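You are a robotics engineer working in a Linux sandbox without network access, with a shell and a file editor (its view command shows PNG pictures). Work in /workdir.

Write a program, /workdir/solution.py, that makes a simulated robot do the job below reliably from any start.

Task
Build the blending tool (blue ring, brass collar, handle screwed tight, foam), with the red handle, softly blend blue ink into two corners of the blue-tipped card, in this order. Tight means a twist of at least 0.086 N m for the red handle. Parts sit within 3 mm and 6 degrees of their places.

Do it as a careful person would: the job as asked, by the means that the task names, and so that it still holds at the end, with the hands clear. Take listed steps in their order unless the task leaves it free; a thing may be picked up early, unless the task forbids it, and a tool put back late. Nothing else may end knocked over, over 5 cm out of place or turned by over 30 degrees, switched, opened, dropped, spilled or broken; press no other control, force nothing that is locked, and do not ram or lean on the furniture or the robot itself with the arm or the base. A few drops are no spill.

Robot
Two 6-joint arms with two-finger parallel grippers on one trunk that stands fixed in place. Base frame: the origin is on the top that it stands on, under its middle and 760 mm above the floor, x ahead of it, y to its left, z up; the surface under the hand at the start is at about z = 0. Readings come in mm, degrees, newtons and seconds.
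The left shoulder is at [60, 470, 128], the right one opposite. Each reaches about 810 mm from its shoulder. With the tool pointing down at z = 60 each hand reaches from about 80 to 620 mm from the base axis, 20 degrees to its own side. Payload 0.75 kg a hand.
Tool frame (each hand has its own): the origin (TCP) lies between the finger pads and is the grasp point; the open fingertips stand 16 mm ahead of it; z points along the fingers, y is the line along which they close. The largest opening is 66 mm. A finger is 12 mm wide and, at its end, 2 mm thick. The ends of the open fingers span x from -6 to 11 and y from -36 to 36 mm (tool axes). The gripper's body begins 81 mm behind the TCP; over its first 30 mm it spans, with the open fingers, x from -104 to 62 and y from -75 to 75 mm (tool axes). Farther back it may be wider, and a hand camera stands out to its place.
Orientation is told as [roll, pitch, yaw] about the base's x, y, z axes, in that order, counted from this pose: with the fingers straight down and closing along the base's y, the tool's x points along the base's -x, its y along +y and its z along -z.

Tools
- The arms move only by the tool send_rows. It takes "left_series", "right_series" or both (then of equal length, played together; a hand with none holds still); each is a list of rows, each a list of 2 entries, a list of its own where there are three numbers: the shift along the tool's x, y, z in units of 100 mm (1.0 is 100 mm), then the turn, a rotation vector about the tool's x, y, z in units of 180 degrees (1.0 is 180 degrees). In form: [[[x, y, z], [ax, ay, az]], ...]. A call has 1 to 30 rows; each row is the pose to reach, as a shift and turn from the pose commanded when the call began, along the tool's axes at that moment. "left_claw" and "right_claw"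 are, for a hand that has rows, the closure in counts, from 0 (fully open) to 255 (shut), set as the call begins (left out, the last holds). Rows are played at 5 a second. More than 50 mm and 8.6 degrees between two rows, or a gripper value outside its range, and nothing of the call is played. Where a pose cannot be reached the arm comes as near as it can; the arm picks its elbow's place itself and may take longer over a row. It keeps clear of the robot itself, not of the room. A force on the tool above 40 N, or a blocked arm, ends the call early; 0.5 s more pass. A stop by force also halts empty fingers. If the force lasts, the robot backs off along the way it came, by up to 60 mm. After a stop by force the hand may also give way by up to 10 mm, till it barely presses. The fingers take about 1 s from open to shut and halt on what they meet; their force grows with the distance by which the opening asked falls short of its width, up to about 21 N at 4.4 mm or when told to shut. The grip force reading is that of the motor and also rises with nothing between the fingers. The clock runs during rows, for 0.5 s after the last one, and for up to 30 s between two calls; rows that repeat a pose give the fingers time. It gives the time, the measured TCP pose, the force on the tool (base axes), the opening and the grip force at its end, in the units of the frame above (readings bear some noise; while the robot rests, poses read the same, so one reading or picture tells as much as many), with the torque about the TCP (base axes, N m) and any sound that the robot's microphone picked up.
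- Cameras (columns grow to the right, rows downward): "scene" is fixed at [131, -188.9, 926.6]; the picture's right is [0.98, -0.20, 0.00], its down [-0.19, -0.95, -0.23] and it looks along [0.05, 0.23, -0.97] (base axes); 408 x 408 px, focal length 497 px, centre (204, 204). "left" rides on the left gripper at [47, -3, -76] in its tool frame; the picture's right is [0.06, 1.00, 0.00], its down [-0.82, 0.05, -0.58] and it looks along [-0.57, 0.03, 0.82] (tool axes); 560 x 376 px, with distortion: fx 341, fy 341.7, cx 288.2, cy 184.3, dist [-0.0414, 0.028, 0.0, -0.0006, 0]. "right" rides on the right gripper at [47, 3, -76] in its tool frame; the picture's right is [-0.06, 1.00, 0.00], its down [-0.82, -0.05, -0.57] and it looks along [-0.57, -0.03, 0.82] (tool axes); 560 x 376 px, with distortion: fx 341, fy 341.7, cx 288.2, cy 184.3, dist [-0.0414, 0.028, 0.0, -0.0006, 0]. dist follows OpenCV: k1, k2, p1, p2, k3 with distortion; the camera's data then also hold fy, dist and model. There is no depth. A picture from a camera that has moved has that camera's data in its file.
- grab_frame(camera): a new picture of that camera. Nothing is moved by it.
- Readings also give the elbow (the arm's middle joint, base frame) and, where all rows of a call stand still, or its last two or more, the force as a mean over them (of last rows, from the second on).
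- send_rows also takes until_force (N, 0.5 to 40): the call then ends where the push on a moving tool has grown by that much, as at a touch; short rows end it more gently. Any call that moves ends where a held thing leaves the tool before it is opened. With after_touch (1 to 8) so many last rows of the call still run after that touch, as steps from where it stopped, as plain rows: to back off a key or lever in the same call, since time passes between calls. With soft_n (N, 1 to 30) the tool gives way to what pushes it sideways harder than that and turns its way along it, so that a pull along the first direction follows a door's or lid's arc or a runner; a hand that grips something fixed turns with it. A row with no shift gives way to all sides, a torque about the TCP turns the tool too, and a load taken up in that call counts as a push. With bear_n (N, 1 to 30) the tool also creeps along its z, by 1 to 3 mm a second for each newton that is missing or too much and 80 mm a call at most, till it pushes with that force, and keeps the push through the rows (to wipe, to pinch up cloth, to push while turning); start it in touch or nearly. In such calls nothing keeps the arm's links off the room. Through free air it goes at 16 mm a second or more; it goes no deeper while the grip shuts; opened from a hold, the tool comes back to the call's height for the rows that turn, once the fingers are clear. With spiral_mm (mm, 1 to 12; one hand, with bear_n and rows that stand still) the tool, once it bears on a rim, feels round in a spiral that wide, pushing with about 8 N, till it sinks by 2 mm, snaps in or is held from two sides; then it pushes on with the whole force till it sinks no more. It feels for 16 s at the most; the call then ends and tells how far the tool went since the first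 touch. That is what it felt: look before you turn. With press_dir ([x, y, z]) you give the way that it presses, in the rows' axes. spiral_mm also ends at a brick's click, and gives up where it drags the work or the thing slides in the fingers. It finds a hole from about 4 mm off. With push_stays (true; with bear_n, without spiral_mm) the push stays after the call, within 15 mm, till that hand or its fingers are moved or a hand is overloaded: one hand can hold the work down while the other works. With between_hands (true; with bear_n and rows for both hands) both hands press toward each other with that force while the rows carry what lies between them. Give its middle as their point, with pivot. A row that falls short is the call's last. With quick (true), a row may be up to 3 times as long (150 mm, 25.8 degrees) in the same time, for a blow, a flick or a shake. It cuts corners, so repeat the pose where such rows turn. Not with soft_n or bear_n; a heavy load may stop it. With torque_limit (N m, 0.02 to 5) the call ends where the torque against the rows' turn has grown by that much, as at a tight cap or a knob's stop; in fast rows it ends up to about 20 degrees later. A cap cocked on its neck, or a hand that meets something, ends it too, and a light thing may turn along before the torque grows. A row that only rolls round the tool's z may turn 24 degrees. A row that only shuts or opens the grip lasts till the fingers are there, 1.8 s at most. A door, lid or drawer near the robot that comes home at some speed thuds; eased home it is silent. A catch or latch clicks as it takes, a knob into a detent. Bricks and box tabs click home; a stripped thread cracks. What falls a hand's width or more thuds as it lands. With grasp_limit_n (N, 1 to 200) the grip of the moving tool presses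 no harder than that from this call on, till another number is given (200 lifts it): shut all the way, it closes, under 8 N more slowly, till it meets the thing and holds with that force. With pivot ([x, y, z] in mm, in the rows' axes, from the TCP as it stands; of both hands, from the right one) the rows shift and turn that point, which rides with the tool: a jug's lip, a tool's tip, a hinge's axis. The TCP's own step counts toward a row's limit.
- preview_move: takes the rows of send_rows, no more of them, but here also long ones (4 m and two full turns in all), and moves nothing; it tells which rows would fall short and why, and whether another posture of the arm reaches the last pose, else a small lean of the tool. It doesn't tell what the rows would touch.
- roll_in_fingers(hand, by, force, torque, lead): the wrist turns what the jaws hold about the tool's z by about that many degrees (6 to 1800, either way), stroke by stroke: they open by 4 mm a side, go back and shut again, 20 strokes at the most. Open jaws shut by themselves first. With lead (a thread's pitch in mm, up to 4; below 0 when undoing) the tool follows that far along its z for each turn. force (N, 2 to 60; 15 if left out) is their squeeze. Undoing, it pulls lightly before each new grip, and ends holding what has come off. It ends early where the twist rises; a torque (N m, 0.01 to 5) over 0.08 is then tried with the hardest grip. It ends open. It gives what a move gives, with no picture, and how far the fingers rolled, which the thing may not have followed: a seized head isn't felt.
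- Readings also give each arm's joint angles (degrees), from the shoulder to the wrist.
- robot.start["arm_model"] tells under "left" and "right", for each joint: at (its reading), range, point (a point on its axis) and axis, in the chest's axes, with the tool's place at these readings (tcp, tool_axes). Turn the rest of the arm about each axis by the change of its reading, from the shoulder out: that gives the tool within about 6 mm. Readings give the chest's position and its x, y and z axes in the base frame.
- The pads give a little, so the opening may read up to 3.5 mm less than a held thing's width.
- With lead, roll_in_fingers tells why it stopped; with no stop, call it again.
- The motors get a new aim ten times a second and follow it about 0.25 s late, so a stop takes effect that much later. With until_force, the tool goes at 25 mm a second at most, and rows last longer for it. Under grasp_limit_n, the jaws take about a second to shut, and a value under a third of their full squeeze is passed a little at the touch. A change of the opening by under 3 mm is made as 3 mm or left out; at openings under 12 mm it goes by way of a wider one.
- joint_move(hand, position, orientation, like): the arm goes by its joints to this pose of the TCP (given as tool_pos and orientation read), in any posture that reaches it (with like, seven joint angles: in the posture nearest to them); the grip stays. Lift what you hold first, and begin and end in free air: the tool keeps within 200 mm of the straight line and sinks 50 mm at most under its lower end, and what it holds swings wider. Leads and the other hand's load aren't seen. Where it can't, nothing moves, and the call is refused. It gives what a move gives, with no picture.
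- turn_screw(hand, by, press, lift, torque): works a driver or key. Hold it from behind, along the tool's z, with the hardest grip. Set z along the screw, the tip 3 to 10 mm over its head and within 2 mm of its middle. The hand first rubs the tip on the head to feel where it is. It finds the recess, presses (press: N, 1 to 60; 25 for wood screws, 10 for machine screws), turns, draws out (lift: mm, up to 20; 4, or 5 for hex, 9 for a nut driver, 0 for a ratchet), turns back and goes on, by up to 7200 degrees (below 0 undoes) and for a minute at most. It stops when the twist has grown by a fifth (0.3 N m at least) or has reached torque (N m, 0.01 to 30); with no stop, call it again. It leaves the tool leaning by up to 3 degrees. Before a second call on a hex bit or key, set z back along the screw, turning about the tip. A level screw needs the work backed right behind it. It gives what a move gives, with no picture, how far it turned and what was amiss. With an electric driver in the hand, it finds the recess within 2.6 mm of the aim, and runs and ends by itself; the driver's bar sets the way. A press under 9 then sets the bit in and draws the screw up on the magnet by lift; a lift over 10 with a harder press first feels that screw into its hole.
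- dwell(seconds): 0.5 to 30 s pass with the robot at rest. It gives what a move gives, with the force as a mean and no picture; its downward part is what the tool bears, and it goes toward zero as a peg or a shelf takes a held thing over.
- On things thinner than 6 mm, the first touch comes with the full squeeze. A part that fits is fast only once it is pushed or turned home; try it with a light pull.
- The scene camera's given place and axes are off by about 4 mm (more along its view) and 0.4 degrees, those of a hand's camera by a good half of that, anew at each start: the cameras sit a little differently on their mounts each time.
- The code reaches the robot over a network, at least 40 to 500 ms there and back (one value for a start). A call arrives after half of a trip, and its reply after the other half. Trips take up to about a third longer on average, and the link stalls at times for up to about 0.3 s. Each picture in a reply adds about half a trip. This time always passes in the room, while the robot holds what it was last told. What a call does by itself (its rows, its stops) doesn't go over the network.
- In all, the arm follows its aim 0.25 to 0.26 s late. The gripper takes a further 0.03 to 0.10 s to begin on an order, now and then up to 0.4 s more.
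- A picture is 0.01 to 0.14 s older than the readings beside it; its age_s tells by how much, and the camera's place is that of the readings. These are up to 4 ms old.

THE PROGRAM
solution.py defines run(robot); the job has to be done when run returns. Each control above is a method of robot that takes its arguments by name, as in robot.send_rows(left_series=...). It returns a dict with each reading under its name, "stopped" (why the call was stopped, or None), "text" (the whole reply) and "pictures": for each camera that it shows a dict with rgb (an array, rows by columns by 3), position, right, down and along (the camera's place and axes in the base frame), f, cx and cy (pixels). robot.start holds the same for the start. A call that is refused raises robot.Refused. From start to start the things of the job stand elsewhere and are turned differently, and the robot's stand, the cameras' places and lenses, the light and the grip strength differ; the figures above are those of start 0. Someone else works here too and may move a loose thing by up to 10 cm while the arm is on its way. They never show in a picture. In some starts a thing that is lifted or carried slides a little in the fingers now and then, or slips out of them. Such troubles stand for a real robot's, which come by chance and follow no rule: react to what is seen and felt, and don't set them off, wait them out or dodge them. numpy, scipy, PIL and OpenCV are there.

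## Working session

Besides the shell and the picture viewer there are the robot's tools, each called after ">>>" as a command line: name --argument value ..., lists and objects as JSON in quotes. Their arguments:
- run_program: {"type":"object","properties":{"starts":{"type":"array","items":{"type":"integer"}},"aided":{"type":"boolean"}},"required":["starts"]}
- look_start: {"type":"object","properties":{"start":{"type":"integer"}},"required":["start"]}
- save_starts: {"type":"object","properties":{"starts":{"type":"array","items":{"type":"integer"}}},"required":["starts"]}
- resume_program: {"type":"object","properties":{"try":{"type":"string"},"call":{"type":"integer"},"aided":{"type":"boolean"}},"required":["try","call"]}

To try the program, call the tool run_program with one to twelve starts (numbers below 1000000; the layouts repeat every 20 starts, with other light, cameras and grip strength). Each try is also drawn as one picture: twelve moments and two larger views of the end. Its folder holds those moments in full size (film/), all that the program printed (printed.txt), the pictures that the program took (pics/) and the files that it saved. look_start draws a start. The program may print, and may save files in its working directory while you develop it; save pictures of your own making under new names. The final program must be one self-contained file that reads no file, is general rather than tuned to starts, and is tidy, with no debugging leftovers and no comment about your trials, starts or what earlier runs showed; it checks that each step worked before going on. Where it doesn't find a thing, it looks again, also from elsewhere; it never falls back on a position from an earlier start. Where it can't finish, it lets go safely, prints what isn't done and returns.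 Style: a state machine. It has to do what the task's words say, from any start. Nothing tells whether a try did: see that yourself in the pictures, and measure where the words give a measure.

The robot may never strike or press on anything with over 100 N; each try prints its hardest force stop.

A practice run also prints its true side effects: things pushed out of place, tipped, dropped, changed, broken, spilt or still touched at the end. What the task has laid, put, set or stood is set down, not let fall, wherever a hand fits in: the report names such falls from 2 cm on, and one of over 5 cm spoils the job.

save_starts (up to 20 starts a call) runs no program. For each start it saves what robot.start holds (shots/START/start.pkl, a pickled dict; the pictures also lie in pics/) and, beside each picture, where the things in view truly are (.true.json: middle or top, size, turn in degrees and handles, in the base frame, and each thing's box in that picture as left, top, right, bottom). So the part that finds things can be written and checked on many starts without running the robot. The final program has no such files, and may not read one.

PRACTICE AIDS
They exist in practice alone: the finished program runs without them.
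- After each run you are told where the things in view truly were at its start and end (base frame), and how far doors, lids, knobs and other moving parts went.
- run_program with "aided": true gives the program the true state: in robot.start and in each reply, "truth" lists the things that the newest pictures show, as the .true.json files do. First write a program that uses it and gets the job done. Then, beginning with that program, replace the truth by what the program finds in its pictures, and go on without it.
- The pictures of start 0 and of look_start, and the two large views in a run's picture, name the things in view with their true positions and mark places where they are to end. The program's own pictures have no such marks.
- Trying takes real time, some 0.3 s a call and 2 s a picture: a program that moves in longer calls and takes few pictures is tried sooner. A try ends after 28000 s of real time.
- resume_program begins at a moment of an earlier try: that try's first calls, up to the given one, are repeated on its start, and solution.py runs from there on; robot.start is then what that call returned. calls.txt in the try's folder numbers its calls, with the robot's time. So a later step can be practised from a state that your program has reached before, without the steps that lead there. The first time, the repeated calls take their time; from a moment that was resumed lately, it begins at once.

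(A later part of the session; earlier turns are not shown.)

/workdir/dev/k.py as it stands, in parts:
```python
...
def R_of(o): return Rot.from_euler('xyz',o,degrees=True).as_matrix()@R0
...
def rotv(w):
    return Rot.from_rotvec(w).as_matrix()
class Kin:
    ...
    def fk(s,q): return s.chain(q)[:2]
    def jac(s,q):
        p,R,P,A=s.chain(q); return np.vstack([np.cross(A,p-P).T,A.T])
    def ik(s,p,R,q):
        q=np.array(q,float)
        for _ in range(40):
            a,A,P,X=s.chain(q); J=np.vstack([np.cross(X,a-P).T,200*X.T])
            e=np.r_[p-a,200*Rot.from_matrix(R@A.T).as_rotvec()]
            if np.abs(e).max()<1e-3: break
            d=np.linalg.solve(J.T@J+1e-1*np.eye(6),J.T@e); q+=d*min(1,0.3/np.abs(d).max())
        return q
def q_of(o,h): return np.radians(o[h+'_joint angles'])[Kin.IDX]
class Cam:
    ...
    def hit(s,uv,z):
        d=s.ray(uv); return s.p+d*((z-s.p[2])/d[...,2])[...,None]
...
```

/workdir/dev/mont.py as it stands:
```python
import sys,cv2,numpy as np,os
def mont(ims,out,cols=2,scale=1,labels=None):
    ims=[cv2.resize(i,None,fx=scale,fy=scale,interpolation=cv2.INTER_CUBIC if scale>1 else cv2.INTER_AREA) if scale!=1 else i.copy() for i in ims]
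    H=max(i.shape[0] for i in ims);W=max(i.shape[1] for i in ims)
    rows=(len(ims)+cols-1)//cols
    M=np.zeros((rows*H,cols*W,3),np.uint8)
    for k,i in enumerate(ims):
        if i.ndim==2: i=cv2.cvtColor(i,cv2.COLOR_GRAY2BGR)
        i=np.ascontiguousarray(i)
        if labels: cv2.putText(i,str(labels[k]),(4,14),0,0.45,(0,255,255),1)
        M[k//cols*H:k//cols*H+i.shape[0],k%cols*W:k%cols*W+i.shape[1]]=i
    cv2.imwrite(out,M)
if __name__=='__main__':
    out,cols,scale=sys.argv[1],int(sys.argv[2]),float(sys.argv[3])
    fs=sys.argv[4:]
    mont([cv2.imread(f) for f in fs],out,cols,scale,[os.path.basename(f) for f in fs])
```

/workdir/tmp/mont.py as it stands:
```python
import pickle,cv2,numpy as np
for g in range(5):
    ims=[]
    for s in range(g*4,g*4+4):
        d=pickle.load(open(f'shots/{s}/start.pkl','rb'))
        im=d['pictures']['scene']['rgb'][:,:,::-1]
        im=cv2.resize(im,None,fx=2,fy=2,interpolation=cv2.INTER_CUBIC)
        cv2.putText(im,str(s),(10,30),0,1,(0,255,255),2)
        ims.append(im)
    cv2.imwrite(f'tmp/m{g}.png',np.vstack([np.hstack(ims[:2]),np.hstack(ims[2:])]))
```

```bash
cd /workdir; cat > tmp/a5.py <<'E'
import sys; sys.path.insert(0,'dev')
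from k import *
np.set_printoptions(precision=2,suppress=True,linewidth=220)
run='004_start6'
L=pickle.load(open(f'runs/{run}/log.pkl','rb'))
k=0
for n,kw,o in L[1:]:
    if 'cmd' in o and 'step' in n and o['hand']=='right' and n[-1] in '035':
        print(n[-1],np.degrees(o['cmd']-q_of(o,'right')),o['right_joint angles'],o['right_tool_pos'],o['right_orientation'])
for run in('004_start0','004_start6'):
  L=pickle.load(open(f'runs/{run}/log.pkl','rb'))
  D=pickle.load(open(f'tmp/reg_{run}.pkl','rb'))
  for h in('right','left'):
    K=Kin(L[0][2],h); S=[d for d in D if d['h']==h and d['inl']>80]
    for d in S:
        o=d['o']; p,R=np.array(o[h+'_tool_pos']),R_of(o[h+'_orientation'])
        d['cp']=R.T@(d['p0']-p); d['cR']=R.T@d['R0']
    cp=np.mean([d['cp'] for d in S],0); cR=Rot.from_matrix([d['cR'] for d in S]).mean().as_matrix()
    for src in('joints','pose','cam'):
        for d in S:
            o=d['o']; q=q_of(o,h)
            if src=='pose': q=K.ik(np.array(o[h+'_tool_pos']),R_of(o[h+'_orientation']),q)
            if src=='cam': R=d['R0']@cR.T; q=K.ik(d['p0']-R@cp,R,q)
            d['q']=q
        def res(x):
            E=[]
            for d in S:
                p,R=K.fk(d['q']+np.radians(x[6:12])); Rb=rotv(np.radians(x[3:6]))
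                p=Rb@(p-K.pt[0])+K.pt[0]+x[:3]; R=Rb@R
                E.append(np.r_[d['p']-p-R@(cp+x[12:15]),Rot.from_matrix(d['R']@(R@rotv(np.radians(x[15:]))@cR).T).as_rotvec(degrees=True)])
            return np.array(E)
        P=np.array([10]*3+[1]*3+[3]*6+[2]*3+[1]*3)
        r=least_squares(lambda x:np.r_[(res(x)/[.5,.5,.5,.12,.12,.12]).ravel(),x/P],np.zeros(18))
        print(run,h,src,res(r.x).std(0))
E
python3 tmp/a5.py
```

```text
0 [ 0.15  0.41 -0.39  0.24 -0.39 -0.02] [62.1, 16.4, 0.0, 90.7, -0.2, 73.3, 59.2] [260.9, -92.9, 111.0] [-0.4, -0.1, 2.8]
0 [ 0.15  0.41 -0.29  0.24 -0.39 -0.12] [62.6, 16.4, 0.0, 90.6, -0.2, 73.3, 59.3] [257.8, -90.7, 111.3] [-0.4, -0.1, 3.3]
0 [ 0.2   0.31 -0.19  0.24 -0.39 -0.22] [62.8, 16.5, 0.0, 90.5, -0.2, 73.3, 59.4] [256.3, -89.7, 111.5] [-0.3, -0.1, 3.5]
0 [ 0.15  0.31 -0.19  0.34 -0.39 -0.22] [63.1, 16.5, 0.0, 90.5, -0.3, 73.3, 59.4] [254.8, -88.5, 111.6] [-0.3, -0.1, 3.8]
0 [-0.25  0.31 -0.09  0.34 -0.29 -0.12] [63.0, 16.5, 0.0, 90.4, -0.3, 73.2, 59.3] [255.5, -88.3, 111.5] [-0.3, -0.2, 3.7]
0 [-0.25  0.31 -0.09  0.34 -0.19 -0.12] [62.5, 16.5, 0.0, 90.4, -0.3, 73.1, 59.3] [259.2, -90.0, 111.6] [-0.2, -0.2, 3.2]
0 [-0.15  0.31 -0.09  0.34 -0.19 -0.12] [61.9, 16.5, 0.0, 90.4, -0.3, 73.1, 59.3] [262.9, -91.6, 111.3] [-0.1, -0.2, 2.7]
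0 [-0.25  0.21 -0.09  0.34  0.01 -0.12] [61.5, 16.6, 0.0, 90.4, -0.3, 72.9, 59.3] [265.6, -92.5, 111.3] [0.0, -0.3, 2.3]
0 [-0.25  0.21 -0.09  0.34 -0.19 -0.12] [60.5, 16.6, 0.0, 90.4, -0.3, 73.1, 59.3] [271.8, -96.8, 111.3] [-0.2, -0.2, 1.2]
0 [-0.25  0.21 -0.09  0.34 -0.19 -0.12] [59.5, 16.6, 0.0, 90.4, -0.3, 73.1, 59.3] [278.7, -100.4, 111.1] [-0.2, -0.2, 0.2]
0 [-0.3   0.21 -0.09  0.34 -0.19 -0.12] [59.3, 16.6, 0.0, 90.4, -0.3, 73.1, 59.3] [280.4, -101.4, 111.2] [-0.2, -0.2, 0.0]
3 [-0.1  -1.24 -0.04  0.74 -0.19 -0.42] [59.1, 17.8, 0.0, 90.1, 2.3, 73.1, 59.6] [274.6, -96.5, 103.4] [0.2, 2.4, -1.2]
3 [-0.1  -1.24 -0.04  0.64 -0.19 -0.32] [59.1, 17.8, 0.0, 90.1, 2.9, 73.1, 59.5] [272.8, -95.4, 104.0] [0.6, 2.8, -1.3]
3 [-0.1  -1.24  0.06  0.59 -0.29 -0.32] [59.1, 17.8, 0.0, 90.0, 3.2, 73.2, 59.5] [272.1, -95.3, 104.6] [0.7, 3.1, -1.3]
3 [-0.1  -1.14  0.06  0.54 -0.19 -0.22] [59.1, 17.7, 0.0, 90.0, 3.5, 73.1, 59.4] [271.3, -93.8, 105.1] [1.0, 3.3, -1.3]
3 [-0.1  -1.14  0.16  0.44 -0.19 -0.22] [59.1, 17.7, 0.0, 89.9, 3.1, 73.1, 59.4] [272.8, -94.5, 105.3] [0.8, 2.9, -1.3]
3 [-0.1  -1.14  0.16  0.34 -0.19 -0.22] [59.1, 17.7, 0.0, 89.9, 2.7, 73.1, 59.4] [273.9, -95.3, 105.4] [0.7, 2.5, -1.2]
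3 [-0.1  -1.14  0.16  0.24 -0.19 -0.32] [59.1, 17.7, 0.0, 89.9, 2.3, 73.1, 59.5] [275.1, -95.8, 105.7] [0.5, 2.2, -1.1]
3 [-0.1  -1.04  0.16  0.14 -0.19 -0.32] [59.1, 17.6, 0.0, 89.9, 1.9, 73.1, 59.5] [276.5, -96.6, 105.8] [0.3, 1.8, -1.0]
3 [-0.1  -1.04  0.16  0.14 -0.19 -0.22] [59.1, 17.6, 0.0, 89.9, 0.9, 73.1, 59.4] [279.3, -98.1, 106.1] [-0.1, 1.0, -0.7]
3 [-0.1  -1.04  0.16  0.04 -0.19 -0.12] [59.1, 17.6, 0.0, 89.9, 0.0, 73.1, 59.3] [281.8, -99.5, 106.3] [-0.5, 0.2, -0.3]
3 [-0.1  -1.04  0.16  0.19 -0.19 -0.22] [59.1, 17.6, 0.0, 89.9, -0.4, 73.1, 59.4] [282.9, -100.3, 106.3] [-0.7, -0.1, -0.2]
5 [-0.1  -0.84  0.26  0.29 -0.04 -0.12] [59.1, 17.4, 0.0, 89.8, -0.5, 72.7, 62.3] [284.1, -99.2, 107.8] [-0.2, -0.5, -3.1]
5 [-0.1  -0.84  0.16  0.29 -0.04 -0.02] [59.1, 17.4, 0.0, 89.9, -0.5, 72.7, 62.7] [284.1, -99.3, 107.8] [-0.2, -0.5, -3.5]
5 [-0.1  -0.84  0.16  0.29 -0.04 -0.17] [59.1, 17.4, 0.0, 89.9, -0.5, 72.7, 63.1] [284.0, -99.3, 107.9] [-0.1, -0.5, -3.9]
5 [-0.1  -0.84  0.16  0.29 -0.04  0.08] [59.1, 17.4, 0.0, 89.9, -0.5, 72.7, 63.1] [284.0, -99.3, 108.0] [-0.1, -0.5, -3.9]
5 [-0.1  -0.84  0.16  0.29 -0.04 -0.42] [59.1, 17.4, 0.0, 89.9, -0.5, 72.7, 63.1] [284.1, -99.3, 108.1] [-0.1, -0.5, -3.9]
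5 [-0.1  -0.74  0.16  0.29 -0.04 -0.42] [59.1, 17.3, 0.0, 89.9, -0.5, 72.7, 62.6] [284.1, -99.3, 108.2] [-0.1, -0.5, -3.5]
5 [-0.1  -0.74  0.16  0.29 -0.04 -0.12] [59.1, 17.3, 0.0, 89.9, -0.5, 72.7, 61.8] [284.2, -99.4, 108.2] [-0.1, -0.5, -2.6]
5 [-0.1  -0.74  0.16  0.29 -0.04 -0.22] [59.1, 17.3, 0.0, 89.9, -0.5, 72.7, 61.4] [284.2, -99.4, 108.3] [-0.1, -0.5, -2.3]
5 [-0.1  -0.74  0.16  0.29 -0.04 -0.42] [59.1, 17.3, 0.0, 89.9, -0.5, 72.7, 60.6] [284.2, -99.1, 108.4] [-0.1, -0.5, -1.4]
5 [-0.1  -0.74  0.16  0.29 -0.04 -0.32] [59.1, 17.3, 0.0, 89.9, -0.5, 72.7, 59.5] [284.2, -99.1, 108.5] [-0.1, -0.5, -0.4]
5 [-0.1  -0.74  0.16  0.29 -0.04 -0.27] [59.1, 17.3, 0.0, 89.9, -0.5, 72.7, 59.2] [284.1, -99.1, 108.5] [-0.1, -0.5, 0.0]
004_start0 right joints [0.43 0.61 0.46 0.09 0.12 0.09]
004_start0 right pose [0.36 0.61 0.49 0.08 0.11 0.08]
004_start0 right cam [0.39 0.57 0.43 0.09 0.11 0.08]
004_start0 left joints [0.3  0.41 0.38 0.1  0.08 0.06]
004_start0 left pose [0.28 0.36 0.32 0.09 0.07 0.06]
004_start0 left cam [0.26 0.38 0.33 0.09 0.07 0.05]
004_start6 right joints [0.32 0.37 0.39 0.07 0.07 0.05]
004_start6 right pose [0.3  0.39 0.4  0.07 0.07 0.05]
004_start6 right cam [0.32 0.39 0.39 0.06 0.07 0.04]
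004_start6 left joints [0.28 0.43 0.29 0.1  0.07 0.05]
004_start6 left pose [0.3  0.45 0.2  0.07 0.07 0.05]
004_start6 left cam [0.36 0.43 0.18 0.08 0.07 0.03]
```

```bash
cd /workdir
cat > tmp/a6.py <<'E'
import sys; sys.path.insert(0,'dev')
from k import *
np.set_printoptions(precision=3,suppress=True,linewidth=220)
for run in('004_start0','004_start6'):
  L=pickle.load(open(f'runs/{run}/log.pkl','rb'))
  for h in('right','left'):
    K=Kin(L[0][2],h); A=[];prev=K.at
    for n,kw,o in L[1:]:
        if 'cmd' in o and o['hand']==h:
            q=K.ik(np.array(o[h+'_tool_pos']),R_of(o[h+'_orientation']),q_of(o,h)); J=K.jac(q)
            tau=J[:3].T@np.array(o[h+'_ft_force'])/1000+J[3:].T@np.array(o[h+'_moment'])
            A.append(np.r_[np.degrees(o['cmd']-q),tau,np.degrees(q-prev)]);prev=q
    A=np.array(A); print(run,h)
    for j in range(6):
        c=np.polyfit(A[:,j],A[:,6+j],1); r=A[:,6+j]-np.polyval(c,A[:,j])
        P=A[:,12+j]>0.4;N=A[:,12+j]<-0.4
        print('  j',j,'Nm/deg %.3f bias %.3f res %.3f corr %.2f'%(c[0],c[1],r.std(),np.corrcoef(A[:,j],A[:,6+j])[0,1]),'tau+ %.3f %.3f tau- %.3f %.3f'%(A[P,6+j].mean(),A[P,6+j].std(),A[N,6+j].mean(),A[N,6+j].std()))
E
python3 tmp/a6.py
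```

```text
004_start0 right
  j 0 Nm/deg -0.492 bias -0.028 res 0.309 corr -0.25 tau+ -0.227 0.335 tau- 0.140 0.349
  j 1 Nm/deg -0.341 bias 0.166 res 0.685 corr -0.34 tau+ 0.294 0.747 tau- 0.091 0.423
  j 2 Nm/deg -4.879 bias 0.346 res 1.401 corr -0.73 tau+ -2.469 1.324 tau- 2.466 1.757
  j 3 Nm/deg -0.146 bias 0.066 res 0.170 corr -0.16 tau+ 0.157 0.291 tau- -0.049 0.191
  j 4 Nm/deg -0.338 bias -0.146 res 1.265 corr -0.06 tau+ 0.464 1.561 tau- -0.612 1.343
  j 5 Nm/deg -0.037 bias 0.001 res 0.026 corr -0.33 tau+ -0.026 0.022 tau- 0.024 0.018
004_start0 left
  j 0 Nm/deg -0.256 bias 0.008 res 0.299 corr -0.20 tau+ -0.167 0.460 tau- 0.139 0.300
  j 1 Nm/deg -0.130 bias 0.569 res 0.588 corr -0.16 tau+ 0.616 0.434 tau- 0.274 0.480
  j 2 Nm/deg -3.901 bias -0.479 res 1.612 corr -0.61 tau+ -2.072 1.615 tau- 2.629 1.301
  j 3 Nm/deg -0.123 bias 0.033 res 0.136 corr -0.22 tau+ 0.013 0.152 tau- 0.011 0.219
  j 4 Nm/deg 0.784 bias -0.017 res 1.250 corr 0.14 tau+ 0.681 1.491 tau- -0.501 1.527
  j 5 Nm/deg -0.011 bias 0.006 res 0.025 corr -0.11 tau+ -0.000 0.016 tau- 0.015 0.017
004_start6 right
  j 0 Nm/deg -0.361 bias -0.030 res 0.310 corr -0.17 tau+ -0.161 0.335 tau- 0.106 0.430
  j 1 Nm/deg -0.206 bias 0.421 res 0.769 corr -0.20 tau+ 0.542 0.890 tau- 0.362 0.635
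  j 2 Nm/deg -5.635 bias 0.548 res 1.195 corr -0.84 tau+ -2.310 1.550 tau- 2.836 1.861
  j 3 Nm/deg -0.190 bias 0.076 res 0.148 corr -0.23 tau+ 0.075 0.268 tau- 0.003 0.177
  j 4 Nm/deg 0.007 bias 0.070 res 1.319 corr 0.00 tau+ 0.732 1.532 tau- -0.680 1.309
  j 5 Nm/deg -0.027 bias 0.004 res 0.028 corr -0.15 tau+ 0.002 0.035 tau- 0.003 0.020
004_start6 left
  j 0 Nm/deg -0.031 bias -0.021 res 0.312 corr -0.02 tau+ -0.272 0.452 tau- 0.182 0.238
  j 1 Nm/deg -0.249 bias 0.348 res 0.665 corr -0.25 tau+ 0.278 0.809 tau- 0.355 0.665
  j 2 Nm/deg -4.681 bias -0.761 res 1.324 corr -0.74 tau+ -2.153 1.685 tau- 2.430 0.815
  j 3 Nm/deg -0.177 bias 0.005 res 0.148 corr -0.30 tau+ -0.083 0.193 tau- 0.018 0.248
  j 4 Nm/deg 0.083 bias -0.157 res 1.179 corr 0.02 tau+ 0.657 1.280 tau- -0.419 1.482
  j 5 Nm/deg -0.035 bias -0.000 res 0.029 corr -0.35 tau+ -0.022 0.028 tau- 0.019 0.028
```

```bash
cd /workdir; python3 - <<'E'
import sys; sys.path.insert(0,'dev')
from k import *
np.set_printoptions(precision=0,suppress=True,linewidth=220)
for s in range(20):
    d=pickle.load(open(f'shots/{s}/start.pkl','rb'))
    c=Cam(d['pictures']['scene']); p=d['pictures']['left']
    print(s,c.p,'aim',c.hit([204,204.],0)[:2],'f',round(c.K[0,0]),'L',np.array(d['left_tool_pos']),'R',np.array(d['right_tool_pos']),p['f'],p['cx'],p['cy'],d['left_orientation'])
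E
```

```text
0 [ 131. -189.  927.] aim [175.  31.] f 497 L [354.  29. 215.] R [ 320. -314.  332.] 341.0 288.2 184.3 [0.6, 0.4, 0.0]
1 [ 330. -265. 1088.] aim [ 191. -104.] f 560 L [396. 469. 234.] R [ 313. -487.  238.] 341.0 288.2 184.3 [0.1, 0.5, 0.0]
2 [ 393. -186. 1064.] aim [178.  -6.] f 560 L [397. 470. 279.] R [ 344. -397.  283.] 341.0 288.2 184.3 [0.1, 0.5, 0.1]
3 [  30.  408. 1010.] aim [ 148. -135.] f 560 L [397. 471. 291.] R [ 305. -287.  295.] 341.0 288.2 184.3 [-0.1, 0.6, 0.0]
4 [ -20.  184. 1059.] aim [338.  67.] f 350 L [396. 470. 258.] R [ 327. -364.  262.] 341.0 288.2 184.3 [-0.1, 0.6, 0.0]
5 [-77. 153. 868.] aim [267. -80.] f 527 L [290.  15. 214.] R [ 363. -271.  217.] 341.0 288.2 184.3 [0.7, 0.4, -0.2]
6 [320. 117. 893.] aim [206. -64.] f 449 L [352.  42. 214.] R [ 313. -278.  306.] 341.0 288.2 184.3 [0.7, 0.4, -0.1]
7 [ 38. -51. 903.] aim [211. -79.] f 497 L [286.  52. 268.] R [ 344. -238.  217.] 341.0 288.2 184.3 [0.6, 0.3, -0.1]
8 [   8. -131. 1283.] aim [164. -98.] f 560 L [290.  21. 257.] R [ 328. -260.  294.] 341.0 288.2 184.3 [0.8, 0.3, -0.1]
9 [  39. -109.  901.] aim [229. -83.] f 560 L [290.  16. 214.] R [ 328. -259.  243.] 341.0 288.2 184.3 [0.6, 0.3, -0.2]
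10 [ 154.  360. 1027.] aim [ 197. -172.] f 539 L [397. 470. 262.] R [ 339. -374.  265.] 341.0 288.2 184.3 [0.1, 0.7, -0.2]
11 [ 36. 170. 886.] aim [ 197. -107.] f 519 L [347.  72. 215.] R [ 300. -188.  251.] 341.0 288.2 184.3 [0.6, 0.5, 0.0]
12 [-370. -506.  777.] aim [428. 149.] f 560 L [397. 470. 260.] R [ 316. -442.  266.] 341.0 288.2 184.3 [0.1, 0.5, 0.0]
13 [121.  84. 899.] aim [165. -37.] f 542 L [350.  60. 214.] R [ 252. -145.  215.] 341.0 288.2 184.3 [0.7, 0.4, 0.0]
14 [ 14. -73. 920.] aim [ 233. -140.] f 513 L [290.  -5. 214.] R [ 282. -310.  334.] 341.0 288.2 184.3 [0.7, 0.3, -0.1]
15 [ 27.  55. 913.] aim [267. -80.] f 491 L [353.  34. 214.] R [ 310. -281.  296.] 341.0 288.2 184.3 [0.7, 0.6, -0.1]
16 [-132. -201. 1270.] aim [ 237. -123.] f 560 L [290.  -6. 215.] R [ 295. -344.  309.] 341.0 288.2 184.3 [0.7, 0.4, -0.2]
17 [ 83.  22. 923.] aim [257. -83.] f 477 L [289.  20. 215.] R [ 291. -301.  348.] 341.0 288.2 184.3 [0.7, 0.3, -0.1]
18 [  94.   17. 1089.] aim [282.  68.] f 412 L [396. 470. 246.] R [ 295. -350.  251.] 341.0 288.2 184.3 [-0.1, 0.5, -0.1]
19 [ 55. -80. 883.] aim [237. -70.] f 560 L [288.  40. 269.] R [ 295. -197.  307.] 341.0 288.2 184.3 [0.7, 0.3, 0.0]
```

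```bash
cd /workdir; python3 - <<'E'
import sys; sys.path.insert(0,'dev')
from k import *; from mont import mont
ims=[]
S=[4,12,5,13,14,15]
for s in S:
    d=pickle.load(open(f'shots/{s}/start.pkl','rb')); ims.append(d['pictures']['scene']['rgb'][:,:,::-1])
mont(ims,'tmp/a.png',3,1.3,S)
E
```

```text
(no output)
```

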